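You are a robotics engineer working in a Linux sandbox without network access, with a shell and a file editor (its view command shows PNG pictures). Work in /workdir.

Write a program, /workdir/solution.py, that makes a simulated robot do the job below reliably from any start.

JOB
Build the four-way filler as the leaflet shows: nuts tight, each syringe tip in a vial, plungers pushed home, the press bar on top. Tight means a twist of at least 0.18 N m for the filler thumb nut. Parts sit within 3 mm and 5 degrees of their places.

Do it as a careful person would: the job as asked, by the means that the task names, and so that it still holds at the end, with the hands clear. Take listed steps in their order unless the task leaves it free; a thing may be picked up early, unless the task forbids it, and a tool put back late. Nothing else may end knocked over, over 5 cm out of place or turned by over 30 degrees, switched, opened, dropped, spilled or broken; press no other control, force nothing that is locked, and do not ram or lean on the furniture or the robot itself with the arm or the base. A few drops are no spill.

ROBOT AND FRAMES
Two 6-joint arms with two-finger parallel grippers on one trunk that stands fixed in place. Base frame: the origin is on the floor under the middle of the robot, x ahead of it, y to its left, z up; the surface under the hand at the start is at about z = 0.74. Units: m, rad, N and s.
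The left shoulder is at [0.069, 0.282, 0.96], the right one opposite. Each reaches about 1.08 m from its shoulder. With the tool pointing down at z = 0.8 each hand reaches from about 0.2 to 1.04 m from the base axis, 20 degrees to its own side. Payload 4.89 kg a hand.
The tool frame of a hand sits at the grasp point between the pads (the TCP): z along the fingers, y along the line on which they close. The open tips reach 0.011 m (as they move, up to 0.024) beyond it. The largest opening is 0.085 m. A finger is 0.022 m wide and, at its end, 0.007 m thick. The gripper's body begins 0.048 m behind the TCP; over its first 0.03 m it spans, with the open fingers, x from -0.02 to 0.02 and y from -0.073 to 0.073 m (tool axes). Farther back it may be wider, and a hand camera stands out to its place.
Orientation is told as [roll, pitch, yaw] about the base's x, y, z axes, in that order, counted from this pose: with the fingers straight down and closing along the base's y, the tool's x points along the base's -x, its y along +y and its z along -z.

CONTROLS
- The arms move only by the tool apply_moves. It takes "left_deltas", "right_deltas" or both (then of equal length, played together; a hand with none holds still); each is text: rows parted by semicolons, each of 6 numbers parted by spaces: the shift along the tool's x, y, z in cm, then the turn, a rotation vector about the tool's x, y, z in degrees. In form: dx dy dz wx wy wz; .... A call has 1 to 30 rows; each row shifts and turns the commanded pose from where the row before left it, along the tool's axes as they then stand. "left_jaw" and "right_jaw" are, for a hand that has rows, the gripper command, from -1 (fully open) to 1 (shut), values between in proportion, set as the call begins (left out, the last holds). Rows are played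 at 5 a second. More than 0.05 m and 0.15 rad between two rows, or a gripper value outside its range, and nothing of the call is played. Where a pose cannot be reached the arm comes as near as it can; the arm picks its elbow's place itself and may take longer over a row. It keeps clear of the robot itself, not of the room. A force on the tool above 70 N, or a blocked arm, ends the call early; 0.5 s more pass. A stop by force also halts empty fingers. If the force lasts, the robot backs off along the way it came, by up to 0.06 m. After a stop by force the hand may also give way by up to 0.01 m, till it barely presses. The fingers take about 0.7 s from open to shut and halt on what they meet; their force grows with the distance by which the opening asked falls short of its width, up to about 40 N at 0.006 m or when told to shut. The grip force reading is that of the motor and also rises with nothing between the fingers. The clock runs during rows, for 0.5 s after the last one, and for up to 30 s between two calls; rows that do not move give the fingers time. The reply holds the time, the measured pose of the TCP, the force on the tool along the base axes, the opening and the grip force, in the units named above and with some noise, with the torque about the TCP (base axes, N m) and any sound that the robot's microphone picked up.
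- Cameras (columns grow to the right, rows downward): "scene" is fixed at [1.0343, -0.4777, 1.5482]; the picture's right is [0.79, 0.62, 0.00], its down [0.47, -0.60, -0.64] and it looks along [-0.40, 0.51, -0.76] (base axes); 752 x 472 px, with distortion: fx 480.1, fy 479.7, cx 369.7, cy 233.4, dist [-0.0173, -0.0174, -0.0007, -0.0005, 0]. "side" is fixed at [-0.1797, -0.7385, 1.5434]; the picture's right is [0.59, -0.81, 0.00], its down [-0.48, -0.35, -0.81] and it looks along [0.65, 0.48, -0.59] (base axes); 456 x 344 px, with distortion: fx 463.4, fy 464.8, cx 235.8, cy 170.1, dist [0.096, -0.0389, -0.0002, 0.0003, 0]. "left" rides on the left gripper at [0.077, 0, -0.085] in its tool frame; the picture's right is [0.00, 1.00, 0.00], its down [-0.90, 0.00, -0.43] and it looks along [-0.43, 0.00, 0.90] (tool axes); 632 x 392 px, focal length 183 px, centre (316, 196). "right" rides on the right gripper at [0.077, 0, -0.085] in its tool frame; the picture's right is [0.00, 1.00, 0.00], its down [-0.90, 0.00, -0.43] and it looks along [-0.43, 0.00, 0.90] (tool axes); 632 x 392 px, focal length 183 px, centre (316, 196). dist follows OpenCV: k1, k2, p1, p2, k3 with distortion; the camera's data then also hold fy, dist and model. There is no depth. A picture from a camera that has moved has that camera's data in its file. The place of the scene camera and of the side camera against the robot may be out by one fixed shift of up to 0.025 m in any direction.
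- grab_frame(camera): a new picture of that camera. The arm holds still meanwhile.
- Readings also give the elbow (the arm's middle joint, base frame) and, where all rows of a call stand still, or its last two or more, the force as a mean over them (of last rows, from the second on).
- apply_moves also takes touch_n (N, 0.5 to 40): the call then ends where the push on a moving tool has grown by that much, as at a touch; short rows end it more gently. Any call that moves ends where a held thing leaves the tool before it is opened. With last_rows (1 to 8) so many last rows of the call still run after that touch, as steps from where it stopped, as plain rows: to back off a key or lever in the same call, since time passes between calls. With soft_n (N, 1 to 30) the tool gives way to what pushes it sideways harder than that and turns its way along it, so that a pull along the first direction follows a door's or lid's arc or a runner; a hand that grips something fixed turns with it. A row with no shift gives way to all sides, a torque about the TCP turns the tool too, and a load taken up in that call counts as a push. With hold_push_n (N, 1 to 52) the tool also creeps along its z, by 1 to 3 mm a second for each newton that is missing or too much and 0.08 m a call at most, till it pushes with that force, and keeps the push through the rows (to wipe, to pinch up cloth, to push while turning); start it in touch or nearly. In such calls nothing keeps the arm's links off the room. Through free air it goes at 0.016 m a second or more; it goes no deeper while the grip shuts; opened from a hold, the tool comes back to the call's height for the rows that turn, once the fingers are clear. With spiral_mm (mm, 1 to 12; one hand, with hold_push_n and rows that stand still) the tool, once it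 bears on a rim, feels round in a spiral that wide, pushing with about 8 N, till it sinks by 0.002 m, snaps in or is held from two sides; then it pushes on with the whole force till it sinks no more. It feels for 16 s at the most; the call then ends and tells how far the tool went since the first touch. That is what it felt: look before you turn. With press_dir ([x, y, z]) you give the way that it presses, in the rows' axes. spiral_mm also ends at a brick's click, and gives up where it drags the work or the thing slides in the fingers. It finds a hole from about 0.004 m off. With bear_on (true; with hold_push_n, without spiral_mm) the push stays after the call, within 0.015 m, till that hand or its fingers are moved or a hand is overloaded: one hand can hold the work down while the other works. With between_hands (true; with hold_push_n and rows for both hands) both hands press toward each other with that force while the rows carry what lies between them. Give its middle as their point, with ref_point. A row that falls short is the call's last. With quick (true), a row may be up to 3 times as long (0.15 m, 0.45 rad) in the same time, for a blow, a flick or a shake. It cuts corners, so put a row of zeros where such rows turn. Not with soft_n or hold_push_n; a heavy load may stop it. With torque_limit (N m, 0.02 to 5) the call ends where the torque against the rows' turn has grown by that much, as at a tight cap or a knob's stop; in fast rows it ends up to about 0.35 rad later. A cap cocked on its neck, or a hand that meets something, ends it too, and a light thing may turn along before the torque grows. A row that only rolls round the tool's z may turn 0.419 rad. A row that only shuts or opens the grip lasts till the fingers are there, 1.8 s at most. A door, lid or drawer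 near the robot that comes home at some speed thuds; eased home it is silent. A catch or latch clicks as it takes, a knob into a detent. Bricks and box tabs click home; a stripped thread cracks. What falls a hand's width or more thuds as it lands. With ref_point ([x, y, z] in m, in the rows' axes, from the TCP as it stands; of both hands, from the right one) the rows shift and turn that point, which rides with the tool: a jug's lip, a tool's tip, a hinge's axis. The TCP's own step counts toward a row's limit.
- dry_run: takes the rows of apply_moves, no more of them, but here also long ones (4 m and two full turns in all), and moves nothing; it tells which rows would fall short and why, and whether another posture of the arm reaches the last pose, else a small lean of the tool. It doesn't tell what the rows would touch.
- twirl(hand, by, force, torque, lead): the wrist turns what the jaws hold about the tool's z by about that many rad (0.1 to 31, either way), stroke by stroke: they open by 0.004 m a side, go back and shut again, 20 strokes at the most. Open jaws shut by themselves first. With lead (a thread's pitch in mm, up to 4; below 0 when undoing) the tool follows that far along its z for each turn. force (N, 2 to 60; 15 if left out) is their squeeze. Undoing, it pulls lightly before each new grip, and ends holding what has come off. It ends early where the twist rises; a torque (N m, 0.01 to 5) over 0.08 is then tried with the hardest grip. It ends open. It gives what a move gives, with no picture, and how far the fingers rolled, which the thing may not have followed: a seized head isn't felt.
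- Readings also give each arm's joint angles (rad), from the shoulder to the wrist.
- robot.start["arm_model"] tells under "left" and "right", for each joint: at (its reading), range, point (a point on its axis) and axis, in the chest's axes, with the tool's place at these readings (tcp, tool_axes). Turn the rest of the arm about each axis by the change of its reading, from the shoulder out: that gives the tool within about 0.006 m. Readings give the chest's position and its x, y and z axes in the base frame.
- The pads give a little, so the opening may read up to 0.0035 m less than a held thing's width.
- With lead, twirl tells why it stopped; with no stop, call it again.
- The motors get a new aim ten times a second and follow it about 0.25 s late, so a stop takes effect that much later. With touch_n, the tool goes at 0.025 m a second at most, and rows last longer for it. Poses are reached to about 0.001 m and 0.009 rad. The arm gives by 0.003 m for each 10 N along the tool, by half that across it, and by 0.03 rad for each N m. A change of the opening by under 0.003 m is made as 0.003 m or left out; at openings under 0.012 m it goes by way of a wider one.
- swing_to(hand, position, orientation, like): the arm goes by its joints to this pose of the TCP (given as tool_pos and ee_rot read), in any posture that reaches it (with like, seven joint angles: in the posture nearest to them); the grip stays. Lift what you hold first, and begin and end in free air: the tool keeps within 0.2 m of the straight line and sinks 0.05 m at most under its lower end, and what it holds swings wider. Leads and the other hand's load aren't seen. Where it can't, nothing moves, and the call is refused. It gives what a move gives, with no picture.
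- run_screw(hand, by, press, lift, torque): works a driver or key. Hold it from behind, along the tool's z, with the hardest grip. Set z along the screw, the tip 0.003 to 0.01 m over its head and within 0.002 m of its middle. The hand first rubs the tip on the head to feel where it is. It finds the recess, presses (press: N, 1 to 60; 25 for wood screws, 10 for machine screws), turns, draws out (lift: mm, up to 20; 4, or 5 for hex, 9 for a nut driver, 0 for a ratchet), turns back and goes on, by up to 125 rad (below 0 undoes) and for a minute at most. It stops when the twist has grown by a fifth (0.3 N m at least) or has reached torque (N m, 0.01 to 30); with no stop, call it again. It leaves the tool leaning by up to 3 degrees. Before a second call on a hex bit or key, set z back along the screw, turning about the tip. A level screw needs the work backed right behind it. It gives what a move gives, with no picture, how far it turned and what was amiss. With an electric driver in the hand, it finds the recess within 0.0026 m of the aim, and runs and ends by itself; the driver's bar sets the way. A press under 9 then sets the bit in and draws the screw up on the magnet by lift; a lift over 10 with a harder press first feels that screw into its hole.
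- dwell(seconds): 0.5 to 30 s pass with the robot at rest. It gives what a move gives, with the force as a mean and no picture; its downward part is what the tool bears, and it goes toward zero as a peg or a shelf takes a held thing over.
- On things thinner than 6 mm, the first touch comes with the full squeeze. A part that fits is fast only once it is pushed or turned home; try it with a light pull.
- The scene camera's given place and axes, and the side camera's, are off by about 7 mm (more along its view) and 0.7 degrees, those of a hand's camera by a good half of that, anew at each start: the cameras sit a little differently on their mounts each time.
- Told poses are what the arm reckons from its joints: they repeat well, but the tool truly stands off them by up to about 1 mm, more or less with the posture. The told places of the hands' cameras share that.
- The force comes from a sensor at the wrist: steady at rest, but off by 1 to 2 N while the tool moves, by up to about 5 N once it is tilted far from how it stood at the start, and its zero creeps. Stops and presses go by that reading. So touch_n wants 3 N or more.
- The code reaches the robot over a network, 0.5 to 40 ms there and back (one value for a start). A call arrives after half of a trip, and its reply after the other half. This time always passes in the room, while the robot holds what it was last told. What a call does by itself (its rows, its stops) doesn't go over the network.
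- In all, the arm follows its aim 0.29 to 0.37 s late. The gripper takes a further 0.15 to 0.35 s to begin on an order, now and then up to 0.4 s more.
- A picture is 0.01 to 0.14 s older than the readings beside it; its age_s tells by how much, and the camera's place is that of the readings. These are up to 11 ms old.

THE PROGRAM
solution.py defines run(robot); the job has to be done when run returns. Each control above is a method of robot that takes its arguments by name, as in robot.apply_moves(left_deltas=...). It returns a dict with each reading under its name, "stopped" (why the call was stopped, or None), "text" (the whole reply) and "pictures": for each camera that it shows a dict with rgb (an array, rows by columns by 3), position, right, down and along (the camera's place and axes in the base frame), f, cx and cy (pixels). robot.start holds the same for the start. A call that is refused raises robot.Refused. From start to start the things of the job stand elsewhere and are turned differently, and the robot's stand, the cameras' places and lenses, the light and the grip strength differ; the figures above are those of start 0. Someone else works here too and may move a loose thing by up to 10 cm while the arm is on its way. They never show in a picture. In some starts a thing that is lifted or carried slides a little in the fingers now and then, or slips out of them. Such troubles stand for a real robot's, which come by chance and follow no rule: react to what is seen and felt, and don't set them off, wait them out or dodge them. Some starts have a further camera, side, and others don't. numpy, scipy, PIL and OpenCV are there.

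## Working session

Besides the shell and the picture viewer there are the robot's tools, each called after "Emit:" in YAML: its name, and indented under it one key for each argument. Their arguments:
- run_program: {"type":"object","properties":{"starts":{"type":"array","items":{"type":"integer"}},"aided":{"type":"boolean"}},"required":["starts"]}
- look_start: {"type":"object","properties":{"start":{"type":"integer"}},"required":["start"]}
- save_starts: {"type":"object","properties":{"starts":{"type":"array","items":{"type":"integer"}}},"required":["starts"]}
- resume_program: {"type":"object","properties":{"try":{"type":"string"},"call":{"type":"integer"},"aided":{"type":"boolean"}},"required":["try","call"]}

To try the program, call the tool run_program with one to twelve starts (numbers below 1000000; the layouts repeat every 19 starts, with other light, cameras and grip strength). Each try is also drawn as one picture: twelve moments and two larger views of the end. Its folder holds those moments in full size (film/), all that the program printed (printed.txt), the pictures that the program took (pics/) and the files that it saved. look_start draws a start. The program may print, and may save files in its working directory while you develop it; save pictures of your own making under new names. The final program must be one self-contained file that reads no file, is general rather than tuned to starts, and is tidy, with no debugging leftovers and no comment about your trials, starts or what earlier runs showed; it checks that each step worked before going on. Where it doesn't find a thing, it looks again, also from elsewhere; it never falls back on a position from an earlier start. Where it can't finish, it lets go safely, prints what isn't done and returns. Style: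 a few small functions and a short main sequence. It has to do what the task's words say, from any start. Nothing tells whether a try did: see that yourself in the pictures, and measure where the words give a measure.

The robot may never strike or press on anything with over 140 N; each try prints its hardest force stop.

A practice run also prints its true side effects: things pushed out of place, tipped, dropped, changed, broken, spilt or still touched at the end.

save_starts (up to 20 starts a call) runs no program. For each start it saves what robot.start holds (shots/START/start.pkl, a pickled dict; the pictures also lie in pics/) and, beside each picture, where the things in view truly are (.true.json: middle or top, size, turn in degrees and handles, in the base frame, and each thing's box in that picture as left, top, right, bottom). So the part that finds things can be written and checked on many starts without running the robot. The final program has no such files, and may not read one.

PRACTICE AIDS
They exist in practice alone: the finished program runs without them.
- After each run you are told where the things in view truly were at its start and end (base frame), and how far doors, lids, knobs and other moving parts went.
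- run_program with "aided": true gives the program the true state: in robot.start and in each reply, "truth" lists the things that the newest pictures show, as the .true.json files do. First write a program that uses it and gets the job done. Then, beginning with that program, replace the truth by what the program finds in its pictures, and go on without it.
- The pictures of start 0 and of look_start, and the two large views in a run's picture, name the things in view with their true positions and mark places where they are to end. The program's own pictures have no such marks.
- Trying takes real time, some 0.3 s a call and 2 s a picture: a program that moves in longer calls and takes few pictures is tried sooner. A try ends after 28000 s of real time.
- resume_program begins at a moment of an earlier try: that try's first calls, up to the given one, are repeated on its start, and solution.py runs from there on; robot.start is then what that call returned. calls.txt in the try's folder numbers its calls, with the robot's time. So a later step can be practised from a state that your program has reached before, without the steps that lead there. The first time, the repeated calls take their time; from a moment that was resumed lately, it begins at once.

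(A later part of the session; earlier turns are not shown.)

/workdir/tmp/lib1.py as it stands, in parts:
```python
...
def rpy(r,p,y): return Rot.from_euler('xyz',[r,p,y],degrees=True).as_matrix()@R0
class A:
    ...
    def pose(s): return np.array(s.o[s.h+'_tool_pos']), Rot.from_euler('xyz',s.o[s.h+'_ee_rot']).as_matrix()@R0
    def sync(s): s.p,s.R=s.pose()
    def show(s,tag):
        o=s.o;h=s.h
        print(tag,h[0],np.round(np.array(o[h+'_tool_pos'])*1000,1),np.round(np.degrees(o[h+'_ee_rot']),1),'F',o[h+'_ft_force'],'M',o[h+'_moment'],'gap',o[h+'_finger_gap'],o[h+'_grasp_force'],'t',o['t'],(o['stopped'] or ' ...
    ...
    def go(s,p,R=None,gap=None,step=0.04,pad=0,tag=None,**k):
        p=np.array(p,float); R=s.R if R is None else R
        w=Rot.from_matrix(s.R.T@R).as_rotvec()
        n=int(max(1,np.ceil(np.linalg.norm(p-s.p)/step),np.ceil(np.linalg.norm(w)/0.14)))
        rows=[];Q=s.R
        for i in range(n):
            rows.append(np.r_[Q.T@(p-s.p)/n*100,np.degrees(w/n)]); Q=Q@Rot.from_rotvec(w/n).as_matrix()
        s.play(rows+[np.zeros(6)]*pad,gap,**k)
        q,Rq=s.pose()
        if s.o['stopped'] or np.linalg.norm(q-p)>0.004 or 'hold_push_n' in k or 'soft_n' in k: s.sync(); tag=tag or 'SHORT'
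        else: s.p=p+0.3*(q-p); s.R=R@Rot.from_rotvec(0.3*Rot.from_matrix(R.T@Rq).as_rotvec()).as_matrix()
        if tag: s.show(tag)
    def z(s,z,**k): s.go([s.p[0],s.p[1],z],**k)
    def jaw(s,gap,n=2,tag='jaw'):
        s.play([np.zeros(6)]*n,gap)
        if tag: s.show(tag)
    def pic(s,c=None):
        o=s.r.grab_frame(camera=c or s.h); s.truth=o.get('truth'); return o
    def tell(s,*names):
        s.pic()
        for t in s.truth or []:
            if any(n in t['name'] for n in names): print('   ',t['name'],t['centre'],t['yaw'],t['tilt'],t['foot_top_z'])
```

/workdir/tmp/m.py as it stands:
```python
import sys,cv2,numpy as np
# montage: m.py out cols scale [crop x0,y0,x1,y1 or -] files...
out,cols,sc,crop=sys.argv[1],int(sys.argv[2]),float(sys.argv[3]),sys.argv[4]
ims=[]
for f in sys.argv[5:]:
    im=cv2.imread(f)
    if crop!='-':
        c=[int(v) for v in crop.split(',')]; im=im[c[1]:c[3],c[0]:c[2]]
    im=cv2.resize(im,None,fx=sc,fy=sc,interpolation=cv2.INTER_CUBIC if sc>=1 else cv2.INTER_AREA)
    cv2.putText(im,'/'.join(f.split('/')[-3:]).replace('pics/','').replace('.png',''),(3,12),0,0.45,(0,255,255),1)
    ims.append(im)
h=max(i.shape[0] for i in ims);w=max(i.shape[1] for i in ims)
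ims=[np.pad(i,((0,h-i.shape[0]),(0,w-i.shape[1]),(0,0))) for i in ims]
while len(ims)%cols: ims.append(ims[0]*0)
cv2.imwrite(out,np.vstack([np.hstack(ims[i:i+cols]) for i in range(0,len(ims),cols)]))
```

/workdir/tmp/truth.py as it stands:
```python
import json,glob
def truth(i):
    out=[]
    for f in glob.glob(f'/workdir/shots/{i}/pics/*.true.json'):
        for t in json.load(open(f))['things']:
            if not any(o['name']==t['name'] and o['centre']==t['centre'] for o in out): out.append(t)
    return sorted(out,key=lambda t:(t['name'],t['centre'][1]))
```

```bash
cd /workdir; cat >> tmp/lib1.py <<'E'
def take(H,p,R,gap,shut,hi):
    for k in range(4):
        H.go([p[0],p[1],hi],R,gap=gap,pad=2); H.z(p[2]+0.03); H.z(p[2],touch_n=5); H.jaw(shut,tag=None); H.show('grip')
        H.z(hi)
        if not H.o['stopped']: return
def probe(H,x,y,zr,depth=0.004,R=None):
    H.quiet=True
    H.go([H.p[0],H.p[1],zr+0.0025]); H.go([x,y,zr+0.0025],R); H.go([x,y,zr-depth],touch_n=3,step=0.002)
    H.quiet=False
    return H.pose()[0], not H.o['stopped']
def survey(H,c,zr,n=3,d=0.0004,depth=0.004,R=None):
    hits=[];zs=[];allp=[]
    for i in range(-n,n+1):
        row=''
        for j in range(-n,n+1):
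            q,ok=probe(H,c[0]+i*d,c[1]+j*d,zr,depth,R); row+='O' if ok else '.'
            allp.append((q[0]-c[0],q[1]-c[1],ok))
            (hits if ok else zs).append(q)
        print(row)
    print('miss z',np.round(np.percentile([q[2] for q in zs],[0,25,50,75,100])*1000,1) if zs else None)
    if not hits: return None
    h=(np.array(hits)[:,:2]-c[:2])*1000; print('hits mean',h.mean(0).round(2),'min',h.min(0).round(1),'max',h.max(0).round(1),len(h))
    a=np.array(allp); a[:,:2]*=1000; e=a[:,:2]-np.array([(i*d,j*d) for i in range(-n,n+1) for j in range(-n,n+1)])*1000; print('noise',e.mean(0).round(2),e.std(0).round(2), 'nearest misses',np.sort(np.linalg.norm(a[a[:,2]==0,:2]-h.mean(0),axis=1))[:5].round(2))
    return np.mean(hits,0)
def peck(H,c,zr,depth=0.004,R=None):
    g=np.array([(i+j/2,j*.866) for i in range(-5,6) for j in range(-5,6)])*0.0005
    for k,o in enumerate(g[np.argsort(np.linalg.norm(g,axis=1),kind='stable')][:61]):
        q,ok=probe(H,c[0]+o[0],c[1]+o[1],zr,depth,R)
        if ok: print('in after',k+1,np.round((q[:2]-c[:2])*1000,1)); return True
    print('NOT IN',q); raise SystemExit
BX,BY,BA=0.7315,-0.0340,np.radians(-92.5)
def at(s,z): return np.array([BX+s*np.cos(BA),BY+s*np.sin(BA),z])
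E
sed -i 's/        if tag: s.show(tag)\n    def z/X/; s/^    def show(s,tag):/    quiet=False\n    def show(s,tag):\n        if s.quiet: return/' tmp/lib1.py
cat tmp/lib1.py > solution.py; cat >> solution.py <<'E'
def run(robot):
  try:
    L=A(robot,'left'); R=A(robot,'right')
    R.go([0.5,-0.45,1.05],rpy(0,0,0))
    for (x,y),s,pitch in (((0.650,0.050),0.06,0),((0.580,0.094),0.02,0),((0.912,0.291),-0.02,-20),((0.954,0.222),-0.06,-30)):
        take(L,[x,y,0.80],rpy(0,pitch,0),0.05,0.016,0.92)
        L.go(at(s,0.92)); L.z(0.83); c=at(s,0)
        if s==0.06: c=survey(L,c,0.822,R=rpy(0,pitch,0))
        peck(L,c,0.822,R=rpy(0,pitch,0)); L.z(0.795,touch_n=4,step=0.003,tag='home')
        L.jaw(0.03,tag=None); L.z(0.92)
    L.go([0.5,0.4,1.05],rpy(0,0,0))
    for (x,y),s in (((0.821,-0.266),0.105),((0.808,-0.328),-0.105)):
        take(R,[x,y,0.885],rpy(0,0,-12),0.035,0,1.0)
        R.go(at(s,1.0),rpy(0,0,-2.5)); R.z(0.912); c=at(s,0)
        if s>0: c=survey(R,c,0.901,R=rpy(0,0,-2.5))
        peck(R,c,0.901,R=rpy(0,0,-2.5)); R.z(0.87,touch_n=5,step=0.003,tag='home')
        R.jaw(0.035,tag=None); R.z(1.0)
    take(R,[0.6028,-0.3175,0.777],rpy(0,0,63.2),0.06,0,0.97)
    R.go(at(0,0.97),rpy(0,0,87.5)); R.z(0.935)
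    c=survey(R,at(0,0),0.924,depth=0.008,d=0.0006,R=rpy(0,0,87.5)); R.tell('plate','upright')
    peck(R,c,0.924,depth=0.008,R=rpy(0,0,87.5))
    R.z(0.88,touch_n=4,step=0.003,tag='home')
    R.jaw(0.06); R.z(0.98); R.tell('plate','upright')
    take(R,[0.609,-0.016,0.768],rpy(0,0,0),0.045,0,0.97)
    R.go(at(0.105,0.97)); R.z(0.94); R.pic(); R.z(0.90,touch_n=3,step=0.002,tag='onto'); R.tell('nut','plate')
  except SystemExit: pass
E
```

```text
(no output)
```

Emit:
run_program:
  starts: [0]
  aided: true

```text
start 0: the program crashed; ended at 171 s after 155 calls; force stops 0; side effects: sy vial1 is still touched; picture: runs/008_start0/film.png
truly, at the start (base frame, m): filler base middle [0.732, -0.034, 0.751], turned -92.0 degrees; filler upright middle [0.821, -0.266, 0.824], turned -102.0 degrees; filler upright middle [0.808, -0.328, 0.824], turned -102.0 degrees; syringe plate middle [0.603, -0.317, 0.76], turned -117.0 degrees; glass vial middle [0.65, 0.05, 0.773], turned 19.0 degrees; syringe barrel middle [0.764, 0.396, 0.789], turned -93.0 degrees; glass vial middle [0.58, 0.094, 0.773], turned -97.0 degrees; syringe barrel middle [0.762, 0.348, 0.789], turned -93.0 degrees; glass vial middle [0.912, 0.291, 0.773], turned -24.0 degrees; syringe barrel middle [0.759, 0.3, 0.789], turned -93.0 degrees; glass vial middle [0.954, 0.222, 0.773], turned 180.0 degrees; syringe barrel middle [0.756, 0.252, 0.789], turned -93.0 degrees; press bar middle [0.502, -0.324, 0.764], turned 42.0 degrees; filler thumb nut middle [0.503, 0.037, 0.748], turned 176.0 degrees; filler thumb nut middle [0.609, -0.016, 0.748], turned 121.0 degrees; filler plunger middle [0.661, 0.317, 0.791], turned -95.0 degrees
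truly, at the end (base frame, m): filler base middle [0.732, -0.034, 0.751], turned -92.0 degrees; filler upright middle [0.821, -0.266, 0.824], turned -102.0 degrees; filler upright middle [0.808, -0.328, 0.824], turned -102.0 degrees; syringe plate middle [0.603, -0.317, 0.76], turned -117.0 degrees; glass vial middle [0.729, -0.093, 0.795], turned 20.0 degrees; syringe barrel middle [0.764, 0.396, 0.789], turned -93.0 degrees; glass vial middle [0.58, 0.094, 0.773], turned -97.0 degrees; syringe barrel middle [0.762, 0.348, 0.789], turned -93.0 degrees; glass vial middle [0.912, 0.291, 0.773], turned -24.0 degrees; syringe barrel middle [0.759, 0.3, 0.789], turned -93.0 degrees; glass vial middle [0.954, 0.222, 0.773], turned 180.0 degrees; syringe barrel middle [0.756, 0.252, 0.789], turned -93.0 degrees; press bar middle [0.502, -0.324, 0.764], turned 42.0 degrees; filler thumb nut middle [0.503, 0.037, 0.748], turned 176.0 degrees; filler thumb nut middle [0.609, -0.016, 0.748], turned 121.0 degrees; filler plunger middle [0.661, 0.317, 0.791], turned -95.0 degrees
grip l [650.5  49.9 799.9] [0. 0. 0.] F [-0.8, -0.4, 0.2] M [0.07, -0.11, 0.02] gap 0.0184 18.9 t 9.8  
.......
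.......
.......
.......
.......
.......
.......
miss z [820.6 821.  821.2 821.5 821.9]
Traceback (most recent call last):
  File "solution.py", line 83, in run
    peck(L,c,0.822,R=rpy(0,pitch,0)); L.z(0.795,touch_n=4,step=0.003,tag='home')
    ~~~~^^^^^^^^^^^^^^^^^^^^^^^^^^^^
  File "solution.py", line 70, in peck
    q,ok=probe(H,c[0]+o[0],c[1]+o[1],zr,depth,R)
                 ~^^^
TypeError: 'NoneType' object is not subscriptable
```

```bash
cd /workdir; head -42 runs/008*/printed.txt | cut -c1-170; tail -1 runs/008*/calls.txt
```

```text
grip l [650.5  49.9 799.9] [0. 0. 0.] F [-0.8, -0.4, 0.2] M [0.07, -0.11, 0.02] gap 0.0184 18.9 t 9.8  
.......
.......
.......
.......
.......
.......
.......
miss z [820.6 821.  821.2 821.5 821.9]
Traceback (most recent call last):
  File "solution.py", line 83, in run
    peck(L,c,0.822,R=rpy(0,pitch,0)); L.z(0.795,touch_n=4,step=0.003,tag='home')
    ~~~~^^^^^^^^^^^^^^^^^^^^^^^^^^^^
  File "solution.py", line 70, in peck
    q,ok=probe(H,c[0]+o[0],c[1]+o[1],zr,depth,R)
                 ~^^^
TypeError: 'NoneType' object is not subscriptable
155 171.0 s apply_moves
```

```bash
cd /workdir; cat tmp/lib1.py > solution.py; cat >> solution.py <<'E'
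def run(robot):
    L=A(robot,'left'); c=at(0.06,0); L.quiet=True
    for F in (3,8):
      print('F',F)
      for i in range(-4,5):
        row=[]
        for j in range(-4,5):
            x,y=c[0]+i*0.0005,c[1]+j*0.0005
            L.z(0.825); L.go([x,y,0.8245],rpy(0,0,0)); L.go([x,y,0.816],touch_n=F,step=0.002)
            q=L.pose()[0]; row.append((q[0]-c[0],q[1]-c[1],q[2]-0.822))
        print(' '.join('%5.1f'%(r[2]*1000) for r in row),' x',np.round(np.mean([r[0] for r in row])*1000,1))
      L.tell('vial')
E
```

```text
(no output)
```

Emit:
resume_program:
  try: "008_start0"
  call: 155
  aided: true

```text
start 0: the program ran to its end; ended at 720 s after 488 calls; force stops 0; side effects: sy vial1 is still touched; picture: runs/009_start0/film.png
truly, at the start (base frame, m): filler base middle [0.732, -0.034, 0.751], turned -92.0 degrees; filler upright middle [0.821, -0.266, 0.824], turned -102.0 degrees; filler upright middle [0.808, -0.328, 0.824], turned -102.0 degrees; syringe plate middle [0.603, -0.317, 0.76], turned -117.0 degrees; glass vial middle [0.65, 0.05, 0.773], turned 19.0 degrees; syringe barrel middle [0.764, 0.396, 0.789], turned -93.0 degrees; glass vial middle [0.58, 0.094, 0.773], turned -97.0 degrees; syringe barrel middle [0.762, 0.348, 0.789], turned -93.0 degrees; glass vial middle [0.912, 0.291, 0.773], turned -24.0 degrees; syringe barrel middle [0.759, 0.3, 0.789], turned -93.0 degrees; glass vial middle [0.954, 0.222, 0.773], turned 180.0 degrees; syringe barrel middle [0.756, 0.252, 0.789], turned -93.0 degrees; press bar middle [0.502, -0.324, 0.764], turned 42.0 degrees; filler thumb nut middle [0.503, 0.037, 0.748], turned 176.0 degrees; filler thumb nut middle [0.609, -0.016, 0.748], turned 121.0 degrees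; filler plunger middle [0.661, 0.317, 0.791], turned -95.0 degrees
truly, at the end (base frame, m): filler base middle [0.732, -0.034, 0.751], turned -92.0 degrees; filler upright middle [0.821, -0.266, 0.824], turned -102.0 degrees; filler upright middle [0.808, -0.328, 0.824], turned -102.0 degrees; syringe plate middle [0.603, -0.317, 0.76], turned -117.0 degrees; glass vial middle [0.729, -0.092, 0.795], turned 23.0 degrees; syringe barrel middle [0.764, 0.396, 0.789], turned -93.0 degrees; glass vial middle [0.58, 0.094, 0.773], turned -97.0 degrees; syringe barrel middle [0.762, 0.348, 0.789], turned -93.0 degrees; glass vial middle [0.912, 0.291, 0.773], turned -24.0 degrees; syringe barrel middle [0.759, 0.3, 0.789], turned -93.0 degrees; glass vial middle [0.954, 0.222, 0.773], turned 180.0 degrees; syringe barrel middle [0.756, 0.252, 0.789], turned -93.0 degrees; press bar middle [0.502, -0.324, 0.764], turned 42.0 degrees; filler thumb nut middle [0.503, 0.037, 0.748], turned 176.0 degrees; filler thumb nut middle [0.609, -0.016, 0.748], turned 121.0 degrees; filler plunger middle [0.661, 0.317, 0.791], turned -95.0 degrees
F 3
 -1.2  -1.2  -1.1  -1.3  -1.4  -1.4  -1.4  -1.3  -1.0  x -2.0
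 -1.4  -1.2  -1.3  -1.5  -1.4  -1.6  -1.6  -1.4  -1.3  x -1.4
 -1.2  -1.5  -1.7  -1.8  -1.7  -1.6  -1.5  -1.7  -1.5  x -1.1
 -1.6  -1.4  -1.8  -1.8  -1.8  -1.7  -2.0  -1.6  -1.6  x -0.5
 -1.6  -1.5  -2.0  -2.0  -1.9  -2.0  -1.8  -1.9  -1.8  x -0.0
 -1.8  -1.7  -2.2  -2.1  -2.3  -2.4  -2.1  -2.0  -1.9  x 0.5
 -2.1  -1.9  -2.3  -2.6  -2.3  -2.5  -2.2  -2.1  -2.1  x 1.0
 -2.1  -2.2  -2.6  -2.4  -2.7  -2.1  -2.4  -2.2  -2.0  x 1.5
 -2.1  -2.5  -2.4  -2.9  -2.9  -2.9  -2.9  -2.4  -2.3  x 2.0
    glass vial [0.729, -0.093, 0.795] 21.0 6 [0.761, 0.829]
    glass vial [0.58, 0.094, 0.773] -97.0 0 [0.74, 0.806]
    glass vial [0.912, 0.291, 0.773] -24.0 0 [0.74, 0.806]
    glass vial [0.954, 0.222, 0.773] 180.0 0 [0.74, 0.806]
F 8
 -2.5  -2.6  -2.6  -2.7  -2.6  -2.7  -2.8  -2.3  -2.6  x -1.9
 -2.5  -2.7  -2.9  -2.7  -2.9  -2.8  -2.7  -2.7  -2.8  x -1.5
 -2.5  -3.0  -3.0  -3.1  -3.0  -3.1  -3.0  -3.1  -2.7  x -1.0
 -3.0  -3.0  -3.0  -3.4  -3.2  -3.3  -3.3  -3.2  -3.0  x -0.5
 -3.0  -3.1  -3.4  -3.2  -3.5  -3.4  -3.3  -3.4  -3.3  x 0.1
 -3.1  -3.6  -3.7  -3.6  -3.5  -3.6  -3.5  -3.5  -3.2  x 0.6
 -3.5  -3.8  -3.9  -4.0  -4.0  -3.9  -4.0  -3.7  -3.8  x 1.0
 -3.5  -3.7  -4.1  -4.2  -4.1  -3.9  -4.0  -3.8  -3.7  x 1.5
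 -3.6  -3.7  -4.1  -4.3  -4.3  -4.0  -4.2  -3.9  -3.8  x 2.0
    glass vial [0.729, -0.092, 0.795] 23.0 10 [0.761, 0.83]
    glass vial [0.58, 0.094, 0.773] -97.0 0 [0.74, 0.806]
    glass vial [0.912, 0.291, 0.773] -24.0 0 [0.74, 0.806]
    glass vial [0.954, 0.222, 0.773] 180.0 0 [0.74, 0.806]
```

```bash
cd /workdir; python3 - <<'E'
s=open('tmp/lib1.py').read()
a=s.index('def probe'); b=s.index('def survey')
s=s[:a]+'''def probe(H,x,y,zr,depth=0.004,R=None):
    H.quiet=True
    H.go([H.p[0],H.p[1],zr+0.002]); H.go([x,y,zr+0.002],R); f0=H.o[H.h+'_ft_force'][2]
    H.go([x,y,zr-depth],step=0.001,pad=2); f=H.o[H.h+'_ft_force'][2]-f0
    H.quiet=False; H.f=f
    return H.pose()[0], f<1.5
'''+s[b:]
s=s.replace("row+='O' if ok else '.'","row+=' %4.1f'%H.f")
s=s.replace('depth=0.004','depth=0.0012')
open('tmp/lib1.py','w').write(s)
E
cat tmp/lib1.py > solution.py; cat >> solution.py <<'E'
def run(robot):
  try:
    L=A(robot,'left'); R=A(robot,'right')
    R.go([0.5,-0.45,1.05],rpy(0,0,0))
    for (x,y),s,pitch in (((0.650,0.050),0.06,0),((0.580,0.094),0.02,0),((0.912,0.291),-0.02,-20),((0.954,0.222),-0.06,-30)):
        take(L,[x,y,0.785],rpy(0,pitch,0),0.05,0.0,0.92); zr=L.zg+0.022
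        L.go(at(s,0.92)); L.z(0.815); c=at(s,0)
        if s>0: c=survey(L,c,zr,R=rpy(0,pitch,0)); L.tell('vial')
        peck(L,at(s,0) if c is None else c,zr,R=rpy(0,pitch,0)); L.z(0.78,touch_n=4,step=0.003,tag='home')
        L.jaw(0.03,tag=None); L.z(0.92)
    L.go([0.5,0.4,1.05],rpy(0,0,0))
    for (x,y),s in (((0.821,-0.266),0.105),((0.808,-0.328),-0.105)):
        take(R,[x,y,0.875],rpy(0,0,-12),0.035,0,1.0); zr=R.zg+0.016
        R.go(at(s,1.0),rpy(0,0,-2.5)); R.z(0.902); c=at(s,0)
        if s>0: c=survey(R,c,zr,R=rpy(0,0,-2.5))
        peck(R,at(s,0) if c is None else c,zr,R=rpy(0,0,-2.5)); R.z(0.86,touch_n=5,step=0.003,tag='home')
        R.jaw(0.035,tag=None); R.z(1.0)
    R.tell('upright')
  except SystemExit: pass
E
sed -i "s/H.show('grip')/H.show('grip'); H.zg=H.pose()[0][2]/" solution.py tmp/lib1.py
```

```text
(no output)
```

Emit:
run_program:
  starts: [0]
  aided: true

```text
start 0: the program ran to its end; ended at 672 s after 536 calls; force stops 0; side effects: none; picture: runs/010_start0/film.png
truly, at the start (base frame, m): filler base middle [0.732, -0.034, 0.751], turned -92.0 degrees; filler upright middle [0.821, -0.266, 0.824], turned -102.0 degrees; filler upright middle [0.808, -0.328, 0.824], turned -102.0 degrees; syringe plate middle [0.603, -0.317, 0.76], turned -117.0 degrees; glass vial middle [0.65, 0.05, 0.773], turned 19.0 degrees; syringe barrel middle [0.764, 0.396, 0.789], turned -93.0 degrees; glass vial middle [0.58, 0.094, 0.773], turned -97.0 degrees; syringe barrel middle [0.762, 0.348, 0.789], turned -93.0 degrees; glass vial middle [0.912, 0.291, 0.773], turned -24.0 degrees; syringe barrel middle [0.759, 0.3, 0.789], turned -93.0 degrees; glass vial middle [0.954, 0.222, 0.773], turned 180.0 degrees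; syringe barrel middle [0.756, 0.252, 0.789], turned -93.0 degrees; press bar middle [0.502, -0.324, 0.764], turned 42.0 degrees; filler thumb nut middle [0.503, 0.037, 0.748], turned 176.0 degrees; filler thumb nut middle [0.609, -0.016, 0.748], turned 121.0 degrees; filler plunger middle [0.661, 0.317, 0.791], turned -95.0 degrees
truly, at the end (base frame, m): filler base middle [0.732, -0.034, 0.751], turned -92.0 degrees; filler upright middle [0.727, -0.139, 0.824], turned -92.0 degrees; filler upright middle [0.637, 0.045, 0.758], turned -2.0 degrees; syringe plate middle [0.603, -0.317, 0.76], turned -117.0 degrees; glass vial middle [0.729, -0.094, 0.779], turned 20.0 degrees; syringe barrel middle [0.764, 0.396, 0.789], turned -93.0 degrees; glass vial middle [0.731, -0.054, 0.779], turned -100.0 degrees; syringe barrel middle [0.762, 0.348, 0.789], turned -93.0 degrees; glass vial middle [0.733, -0.014, 0.779], turned -24.0 degrees; syringe barrel middle [0.759, 0.3, 0.789], turned -93.0 degrees; glass vial middle [0.735, 0.026, 0.779], turned -180.0 degrees; syringe barrel middle [0.756, 0.252, 0.789], turned -93.0 degrees; press bar middle [0.502, -0.324, 0.764], turned 42.0 degrees; filler thumb nut middle [0.503, 0.037, 0.748], turned 176.0 degrees; filler thumb nut middle [0.609, -0.016, 0.748], turned 121.0 degrees; filler plunger middle [0.661, 0.317, 0.791], turned -95.0 degrees
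.  ] min [-1.3 -0.9] max [0.1 0.8] 14
noise [ 0.03 -0.03] [0.24 0.32] nearest misses [0.59 0.62 0.69 0.77 1.11]
    glass vial [0.729, -0.094, 0.779] 20.0 0 [0.746, 0.812]
    glass vial [0.732, -0.053, 0.795] -98.0 0 [0.762, 0.828]
    glass vial [0.912, 0.291, 0.773] -24.0 0 [0.74, 0.806]
    glass vial [0.954, 0.222, 0.773] 180.0 0 [0.74, 0.806]
in after 1 [0.3 0.1]
home l [730.7 -54.3 792.9] [-0.1  0.1  0. ] F [-0.3, 0.0, 0.7] M [0.0, -0.03, 0.03] gap 0.0184 39.7 t 389.9 stopped in row 7 (left hand): the force on the tool changed by as much as was asked; the c 
grip l [911.8 291.2 785.1] [  0.2 -19.9  -0.1] F [0.6, -0.6, 1.4] M [0.07, 0.15, 0.07] gap 0.0184 39.8 t 400.7  
in after 1 [-0.1 -0.1]
home l [732.6 -14.3 792.7] [  0.2 -19.9  -0.1] F [0.4, -0.5, 1.7] M [0.04, 0.13, 0.06] gap 0.0184 39.7 t 411.4 stopped in row 7 (left hand): the force on the tool changed by as much as was asked; the c 
grip l [953.3 222.4 785. ] [ -0.3 -30.1   0. ] F [0.8, -0.7, 1.4] M [0.11, 0.21, 0.09] gap 0.0176 40.1 t 422.2  
in after 2 [-0.2  0.3]
home l [734.1  26.2 791.2] [ -0.3 -30.1   0.5] F [0.4, -0.4, 2.4] M [-0.02, 0.25, 0.04] gap 0.0176 40.1 t 436.3 stopped in row 8 (left hand): the force on the tool changed by as much as was asked; the c 
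grip r [ 821.1 -265.6  874.8] [  0.2   0.1 -11.9] F [1.5, 0.3, 0.5] M [-0.07, 0.19, -0.02] gap 0.012 40.3 t 450.2  
  3.6  2.7  3.3  0.5  3.6  3.3  3.6
  2.6  3.0 -0.1  1.7  3.3  3.1  2.7
  2.1  0.8  0.7  0.7  3.5  2.5  2.3
  1.1  3.2  0.0 -0.4  1.4  1.4  3.4
 -0.2  2.9  0.5  0.3  2.2  0.0  1.5
  1.9  2.4 -0.2  0.0  0.8  3.5  1.6
  3.0  0.3  0.6  1.9  1.3  3.0  4.1
miss z [889.9 890.3 890.7 890.8 890.9]
hits mean [ 0.27 -0.18] min [-0.9 -0.8] max [1.1 0.9] 20
noise [0.03 0.04] [0.28 0.32] nearest misses [0.22 0.24 0.6  0.62 0.94]
in after 1 [0.1 0.4]
home r [ 727.3 -138.7  874.8] [ 0.  -0.1 -2.5] F [1.5, 0.1, 1.5] M [0.0, 0.21, -0.02] gap 0.012 39.4 t 635.0 stopped in row 8 (right hand): the force on the tool changed by as much as was asked; the  
grip r [ 808.3 -328.3  875. ] [  0.1   0.2 -11.8] F [0.4, 0.2, -0.2] M [-0.01, 0.06, -0.02] gap 0.012 39.9 t 645.0  
in after 4 [-0.4  0.3]
home r [734.4  71.4 860. ] [ 0.   0.2 -2.4] F [-9.7, -2.2, 33.1] M [-0.25, 0.4, 0.0] gap 0.012 39.8 t 668.1  
SHORT r [737.6  70.  981.1] [ 0.   0.7 -2.4] F [0.5, 0.6, -0.3] M [-0.08, 0.06, -0.05] gap 0.0348 0.0 t 671.9  
    filler upright [0.727, -0.139, 0.824] -92.0 0 [0.746, 0.903]
    filler upright [0.637, 0.045, 0.758] -2.0 101 [0.737, 0.78]
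```

```bash
cd /workdir; head -32 runs/010*/printed.txt | cut -c1-170; tail -1 runs/010*/calls.txt
```

```text
grip l [650.2  49.9 785.2] [0. 0. 0.] F [-0.6, -0.4, 0.5] M [0.04, -0.07, 0.02] gap 0.0184 39.8 t 9.6  
  3.4  2.7  3.1  3.7  4.4  3.9  2.9
  3.5  2.7  0.2  2.6  2.8  2.5  3.1
  3.6  2.6  1.1  2.6  2.5  2.9  2.8
  2.0  2.5 -0.1  0.5  0.0  2.0  2.2
  0.2  0.3 -0.6  0.5  0.1  0.2  2.9
  0.1  0.9  0.5  1.3  2.9  2.7  3.1
  2.3  2.4  3.3  3.0  2.6  2.9  2.4
miss z [806.9 807.1 807.2 807.2 807.4]
hits mean [ 0.37 -0.27] min [-0.5 -1.1] max [1.1 0.6] 15
noise [ 0.02 -0.02] [0.26 0.31] nearest misses [0.66 0.83 0.91 0.94 0.95]
    glass vial [0.73, -0.093, 0.795] 20.0 0 [0.762, 0.828]
    glass vial [0.58, 0.094, 0.773] -97.0 0 [0.74, 0.806]
    glass vial [0.912, 0.291, 0.773] -24.0 0 [0.74, 0.806]
    glass vial [0.954, 0.222, 0.773] 180.0 0 [0.74, 0.806]
in after 1 [-0.5  0.2]
home l [728.7 -93.7 791. ] [ 0.  -0.4  0. ] F [-0.5, -0.1, 0.6] M [-0.02, -0.11, 0.0] gap 0.0184 39.5 t 195.0 stopped in row 8 (left hand): the force on the tool changed 
grip l [579.7  94.1 785.3] [-0.1  0.2  0. ] F [-0.5, 0.0, 0.2] M [0.02, -0.05, 0.01] gap 0.0184 40.3 t 205.0  
  0.6  2.6 -0.2  0.0  0.3  3.3  3.0
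  3.3  0.3  0.5  0.9  2.4  0.2  3.1
  2.5  2.7  0.9  0.3  2.8  0.1  2.3
  2.9  3.2  2.8 -0.2  0.0  2.9  1.3
  2.2  3.5  3.3  2.8  3.2  2.3  2.9
  4.0  3.2  3.1  2.8  3.0  3.7  2.9
  1.8  3.1  2.7  2.4  2.7  2.7  4.4
miss z [807.  807.2 807.2 807.4 807.5]
hits mean [-0.68 -0.  ] min [-1.3 -0.9] max [0.1 0.8] 14
noise [ 0.03 -0.03] [0.24 0.32] nearest misses [0.59 0.62 0.69 0.77 1.11]
    glass vial [0.729, -0.094, 0.779] 20.0 0 [0.746, 0.812]
    glass vial [0.732, -0.053, 0.795] -98.0 0 [0.762, 0.828]
    glass vial [0.912, 0.291, 0.773] -24.0 0 [0.74, 0.806]
    glass vial [0.954, 0.222, 0.773] 180.0 0 [0.74, 0.806]
536 671.9 s grab_frame
```

```bash
cd /workdir
python3 - <<'E'
s=open('tmp/lib1.py').read()
a=s.index('def probe'); b=s.index('def survey')
s=s[:a]+'''def probe(H,x,y,zr,depth=0.004,R=None):
    H.quiet=True
    H.go([H.p[0],H.p[1],zr+0.003]); H.go([x,y,zr+0.003],R)
    H.go([x,y,zr-depth],step=0.001,touch_n=3,pad=1)
    H.quiet=False; q=H.pose()[0]; H.f=(q[2]-zr)*1000
    return q, not H.o['stopped']
'''+s[b:]
s=s.replace('depth=0.0012','depth=0.004')
s=s.replace("        if ok: print('in after'","        print('%.1f'%H.f,end=' ')\n        if ok: print('in after'")
s=s.replace("H.z(hi)\n","H.z(hi); H.show('up') if H.o['stopped'] else 0\n")
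open('tmp/lib1.py','w').write(s)
E
cat tmp/lib1.py > solution.py; cat >> solution.py <<'E'
def run(robot):
  try:
    L=A(robot,'left'); R=A(robot,'right')
    R.go([0.5,-0.45,1.05],rpy(0,0,0))
    for (x,y),s,pitch in (((0.650,0.050),0.06,0),((0.580,0.094),0.02,0),((0.912,0.291),-0.02,-20),((0.954,0.222),-0.06,-30)):
        take(L,[x,y,0.785],rpy(0,pitch,0),0.05,0.0,0.92); zr=L.zg+0.022
        L.go(at(s,0.92)); L.z(0.815)
        peck(L,at(s,0),zr,R=rpy(0,pitch,0)); L.z(0.78,touch_n=4,step=0.003)
        L.jaw(0.03,tag=None); L.z(0.92)
    L.go([0.5,0.4,1.05],rpy(0,0,0))
    for (x,y),s in (((0.821,-0.266),0.105),((0.808,-0.328),-0.105)):
        take(R,[x,y,0.875],rpy(0,0,-12),0.035,0,1.0); zr=R.zg+0.016
        R.go(at(s,1.0),rpy(0,0,-2.5)); R.z(0.902); R.pic()
        peck(R,at(s,0),zr,R=rpy(0,0,-2.5)); R.z(0.86,touch_n=5,step=0.003,tag='home'); R.tell('upright')
        R.jaw(0.035,tag=None); R.z(1.0)
    take(R,[0.6028,-0.3175,0.776],rpy(0,0,63.2),0.06,0,0.97); zr=R.zg+0.147
    R.go(at(0,0.97),rpy(0,0,87.5)); R.z(0.935)
    peck(R,at(0,0),zr,depth=0.008,R=rpy(0,0,87.5))
    R.z(0.88,touch_n=4,step=0.003,tag='home')
    R.jaw(0.06); R.z(0.98); R.tell('plate','upright')
    take(R,[0.609,-0.016,0.767],rpy(0,0,0),0.045,0,0.97)
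    R.go(at(0.105,0.97)); R.z(0.94); R.pic(); R.z(0.90,touch_n=3,step=0.001,tag='onto'); R.tell('nut','plate')
  except SystemExit: pass
E
sed -i "s/def z(s,z,\*\*k): s.go(\[s.p\[0\],s.p\[1\],z\],\*\*k)/def z(s,z,**k): s.go([s.p[0],s.p[1],z],**k)/; s/tag=tag or 'SHORT'/tag=tag or (None if 'touch_n' in k else 'SHORT')/" solution.py tmp/lib1.py
```

```text
(no output)
```

Emit:
run_program:
  starts: [0]
  aided: true

```text
start 0: the program ran to its end; ended at 193 s after 121 calls; force stops 0; side effects: sy nut2 is still touched; picture: runs/011_start0/film.png
truly, at the start (base frame, m): filler base middle [0.732, -0.034, 0.751], turned -92.0 degrees; filler upright middle [0.821, -0.266, 0.824], turned -102.0 degrees; filler upright middle [0.808, -0.328, 0.824], turned -102.0 degrees; syringe plate middle [0.603, -0.317, 0.76], turned -117.0 degrees; glass vial middle [0.65, 0.05, 0.773], turned 19.0 degrees; syringe barrel middle [0.764, 0.396, 0.789], turned -93.0 degrees; glass vial middle [0.58, 0.094, 0.773], turned -97.0 degrees; syringe barrel middle [0.762, 0.348, 0.789], turned -93.0 degrees; glass vial middle [0.912, 0.291, 0.773], turned -24.0 degrees; syringe barrel middle [0.759, 0.3, 0.789], turned -93.0 degrees; glass vial middle [0.954, 0.222, 0.773], turned 180.0 degrees; syringe barrel middle [0.756, 0.252, 0.789], turned -93.0 degrees; press bar middle [0.502, -0.324, 0.764], turned 42.0 degrees; filler thumb nut middle [0.503, 0.037, 0.748], turned 176.0 degrees; filler thumb nut middle [0.609, -0.016, 0.748], turned 121.0 degrees; filler plunger middle [0.661, 0.317, 0.791], turned -95.0 degrees
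truly, at the end (base frame, m): filler base middle [0.732, -0.034, 0.751], turned -92.0 degrees; filler upright middle [0.728, -0.135, 0.825], turned -92.0 degrees; filler upright middle [0.727, -0.293, 0.762], turned 168.0 degrees; syringe plate middle [0.733, -0.03, 0.856], turned -92.0 degrees; glass vial middle [0.729, -0.094, 0.779], turned 20.0 degrees; syringe barrel middle [0.764, 0.396, 0.789], turned -93.0 degrees; glass vial middle [0.731, -0.054, 0.779], turned -98.0 degrees; syringe barrel middle [0.762, 0.348, 0.789], turned -93.0 degrees; glass vial middle [0.733, -0.014, 0.779], turned -24.0 degrees; syringe barrel middle [0.759, 0.3, 0.789], turned -93.0 degrees; glass vial middle [0.734, 0.026, 0.779], turned -179.0 degrees; syringe barrel middle [0.756, 0.252, 0.789], turned -93.0 degrees; press bar middle [0.502, -0.324, 0.764], turned 42.0 degrees; filler thumb nut middle [0.503, 0.037, 0.748], turned 176.0 degrees; filler thumb nut middle [0.725, -0.139, 0.905], turned 121.0 degrees; filler plunger middle [0.661, 0.317, 0.791], turned -95.0 degrees
.03, 0.11, 0.02] gap 0.012 39.9 t 120.4  
SHORT r [ 808.1 -327.4 1000. ] [  0.2  -0.2 -12. ] F [0.5, 0.3, -0.3] M [-0.04, 0.07, -0.03] gap 0.0 32.3 t 121.9 stopped in row 4 (right hand): the held thing left the tool; the commanded pose is now the 
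up r [ 808.1 -327.4 1000. ] [  0.2  -0.2 -12. ] F [0.5, 0.3, -0.3] M [-0.04, 0.07, -0.03] gap 0.0 32.3 t 121.9 stopped in row 4 (right hand): the held thing left the tool; the commanded pose is now the 
grip r [ 808.4 -328.   875. ] [  0.1  -0.2 -11.9] F [0.5, -0.7, -0.2] M [-0.09, 0.09, 0.03] gap 0.012 39.7 t 128.2  
SHORT r [ 808.5 -327.5  993.2] [  0.3  -0.3 -12. ] F [1.2, 0.0, 0.0] M [0.0, 0.14, -0.03] gap 0.0 32.1 t 129.5 stopped in row 4 (right hand): the held thing left the tool; the commanded pose is now the 
up r [ 808.5 -327.5  993.2] [  0.3  -0.3 -12. ] F [1.2, 0.0, 0.0] M [0.0, 0.14, -0.03] gap 0.0 32.1 t 129.5 stopped in row 4 (right hand): the held thing left the tool; the commanded pose is now the 
grip r [ 808.1 -327.9  875.5] [ -0.1   0.1 -11.9] F [0.5, 0.1, -0.3] M [0.01, 0.07, 0.0] gap 0.0 32.2 t 135.3  
-4.0 in after 1 [ 0.3 -0. ]
home r [736.5  70.8 859.5] [ 0.   0.1 -2.4] F [0.9, -0.2, 0.4] M [0.03, 0.12, 0.01] gap 0.0 32.5 t 147.9  
    filler upright [0.727, -0.139, 0.824] -93.0 0 [0.746, 0.903]
    filler upright [0.727, -0.293, 0.762] 168.0 104 [0.736, 0.788]
grip r [ 602.  -317.2  775.5] [ 0.2 -0.1 62.9] F [1.0, 0.4, 0.3] M [-0.04, 0.12, -0.01] gap 0.044 39.1 t 160.2  
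-8.2 in after 1 [-0.2 -0.1]
home r [731.4 -34.3 899.4] [ 0.1  0.4 87.8] F [1.3, 0.8, -0.5] M [-0.12, 0.17, 0.0] gap 0.044 39.3 t 172.2 stopped in row 8 (right hand): the force on the tool changed by as much as was asked; the  
jaw r [731.2 -34.2 899.5] [ 0.2 -0.1 87.8] F [1.2, 0.6, 0.4] M [-0.08, 0.16, -0.01] gap 0.0604 0.0 t 173.6  
    filler upright [0.728, -0.135, 0.825] -92.0 4 [0.746, 0.903]
    filler upright [0.727, -0.293, 0.762] 168.0 104 [0.736, 0.788]
    syringe plate [0.732, -0.03, 0.856] -92.0 17 [0.817, 0.895]
grip r [609.6 -15.9 767.3] [ 0.5 -0.1  0. ] F [0.6, 0.4, 0.0] M [-0.03, 0.08, 0.0] gap 0.026 39.8 t 184.0  
onto r [ 726.  -139.   924.6] [ 0.3 -0.3  0. ] F [1.0, 0.1, 0.0] M [-0.01, 0.14, 0.0] gap 0.026 39.9 t 192.8 stopped in row 19 (right hand): the force on the tool changed by as much as was asked; the 
    syringe plate [0.733, -0.03, 0.856] -92.0 17 [0.817, 0.895]
    filler thumb nut [0.503, 0.037, 0.748] 176.0 0 [0.74, 0.756]
    filler thumb nut [0.725, -0.139, 0.905] 121.0 0 [0.897, 0.913]
```

```bash
cd /workdir; D=$(ls -d runs/* | tail -1); echo $D; head -14 $D/printed.txt | cut -c1-170; tail -1 $D/calls.txt
```

```text
runs/011_start0
grip l [650.2  49.8 784.9] [0. 0. 0.] F [-0.6, -0.4, 0.4] M [0.05, -0.07, 0.02] gap 0.0184 39.8 t 9.6  
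-4.3 in after 1 [ 0.1 -0.1]
grip l [579.7  94.  785. ] [0. 0. 0.] F [-0.3, -0.2, 0.6] M [0.02, -0.04, 0.02] gap 0.0184 40.0 t 30.2  
-4.0 in after 1 [ 0.1 -0. ]
grip l [911.6 291.5 785.2] [  0.3 -20.1  -0.1] F [0.0, -0.2, 1.1] M [0.03, 0.08, 0.04] gap 0.0184 39.8 t 51.3  
-3.5 in after 1 [0.3 0.1]
grip l [953.2 221.9 784.7] [  0.1 -29.9  -0.2] F [0.7, -0.3, 1.4] M [0.04, 0.19, 0.04] gap 0.0176 39.8 t 73.3  
0.0 -4.4 in after 2 [-0.1 -0. ]
grip r [ 820.9 -265.4  874.6] [ -0.1   0.1 -11.7] F [0.8, 0.5, 0.8] M [-0.05, 0.11, 0.0] gap 0.012 39.7 t 100.8  
-4.0 in after 1 [0.4 0.4]
home r [ 727.1 -138.7  880.1] [-0.1  0.1 -2.7] F [0.8, 0.8, 0.8] M [-0.11, 0.14, 0.02] gap 0.012 40.1 t 110.6 stopped in row 4 (right hand): the force on the tool changed
    filler upright [0.727, -0.139, 0.825] -93.0 0 [0.746, 0.903]
    filler upright [0.808, -0.328, 0.824] -102.0 0 [0.746, 0.903]
grip r [ 808.6 -327.8  874.5] [  0.2  -0.2 -11.9] F [0.7, -0.3, 0.0] M [-0.03, 0.11, 0.02] gap 0.012 39.9 t 120.4  
121 192.8 s grab_frame
```

```bash
cd /workdir; cat tmp/lib1.py > solution.py; cat >> solution.py <<'E'
def run(robot):
    L=A(robot,'left'); R=A(robot,'right'); R.quiet=True
    for k in range(14):
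        R.go([0.72,-0.3,1.0],rpy(0,0,0),gap=0.06); R.pic()
        U=[t for t in R.truth if 'upright' in t['name'] and t['tilt']<3 and t['centre'][2]>0.8]
        if not U: break
        t=U[k%len(U)]; x,y,_=t['centre']; Q=rpy(0,0,(t['yaw']+180)%180-90)
        R.go([x,y,1.0],Q,gap=0.035); R.z(0.91); R.z(0.875); R.jaw(0,tag=None); z0=R.pose()[0][2]; log=[]
        if k%4<2: zs=list(np.arange(0.880,0.925,0.005))+[0.94,0.96,0.98,1.0]
        else: zs=[1.0]
        for z in zs:
            R.z(z); log.append('%.1f'%R.o['right_ft_force'][2])
            if R.o['stopped']: break
        print(k,'y',y,'Fz',' '.join(log),'z',R.p[2].round(3),'gap',R.o['right_finger_gap'],(R.o['stopped'] or '')[:60],end=' ')
        if R.o['stopped']: print(); continue
        R.go([x-0.1,y,1.0]); R.go([x,y,1.0],Q)
        if R.o['right_finger_gap']<0.005: print('lost in carry'); continue
        R.z(0.915); R.z(0.86,touch_n=4,step=0.002); print('back at',round((R.pose()[0][2]-z0)*1000,1))
        R.jaw(0.035,tag=None); R.z(1.0)
E
```

```text
(no output)
```

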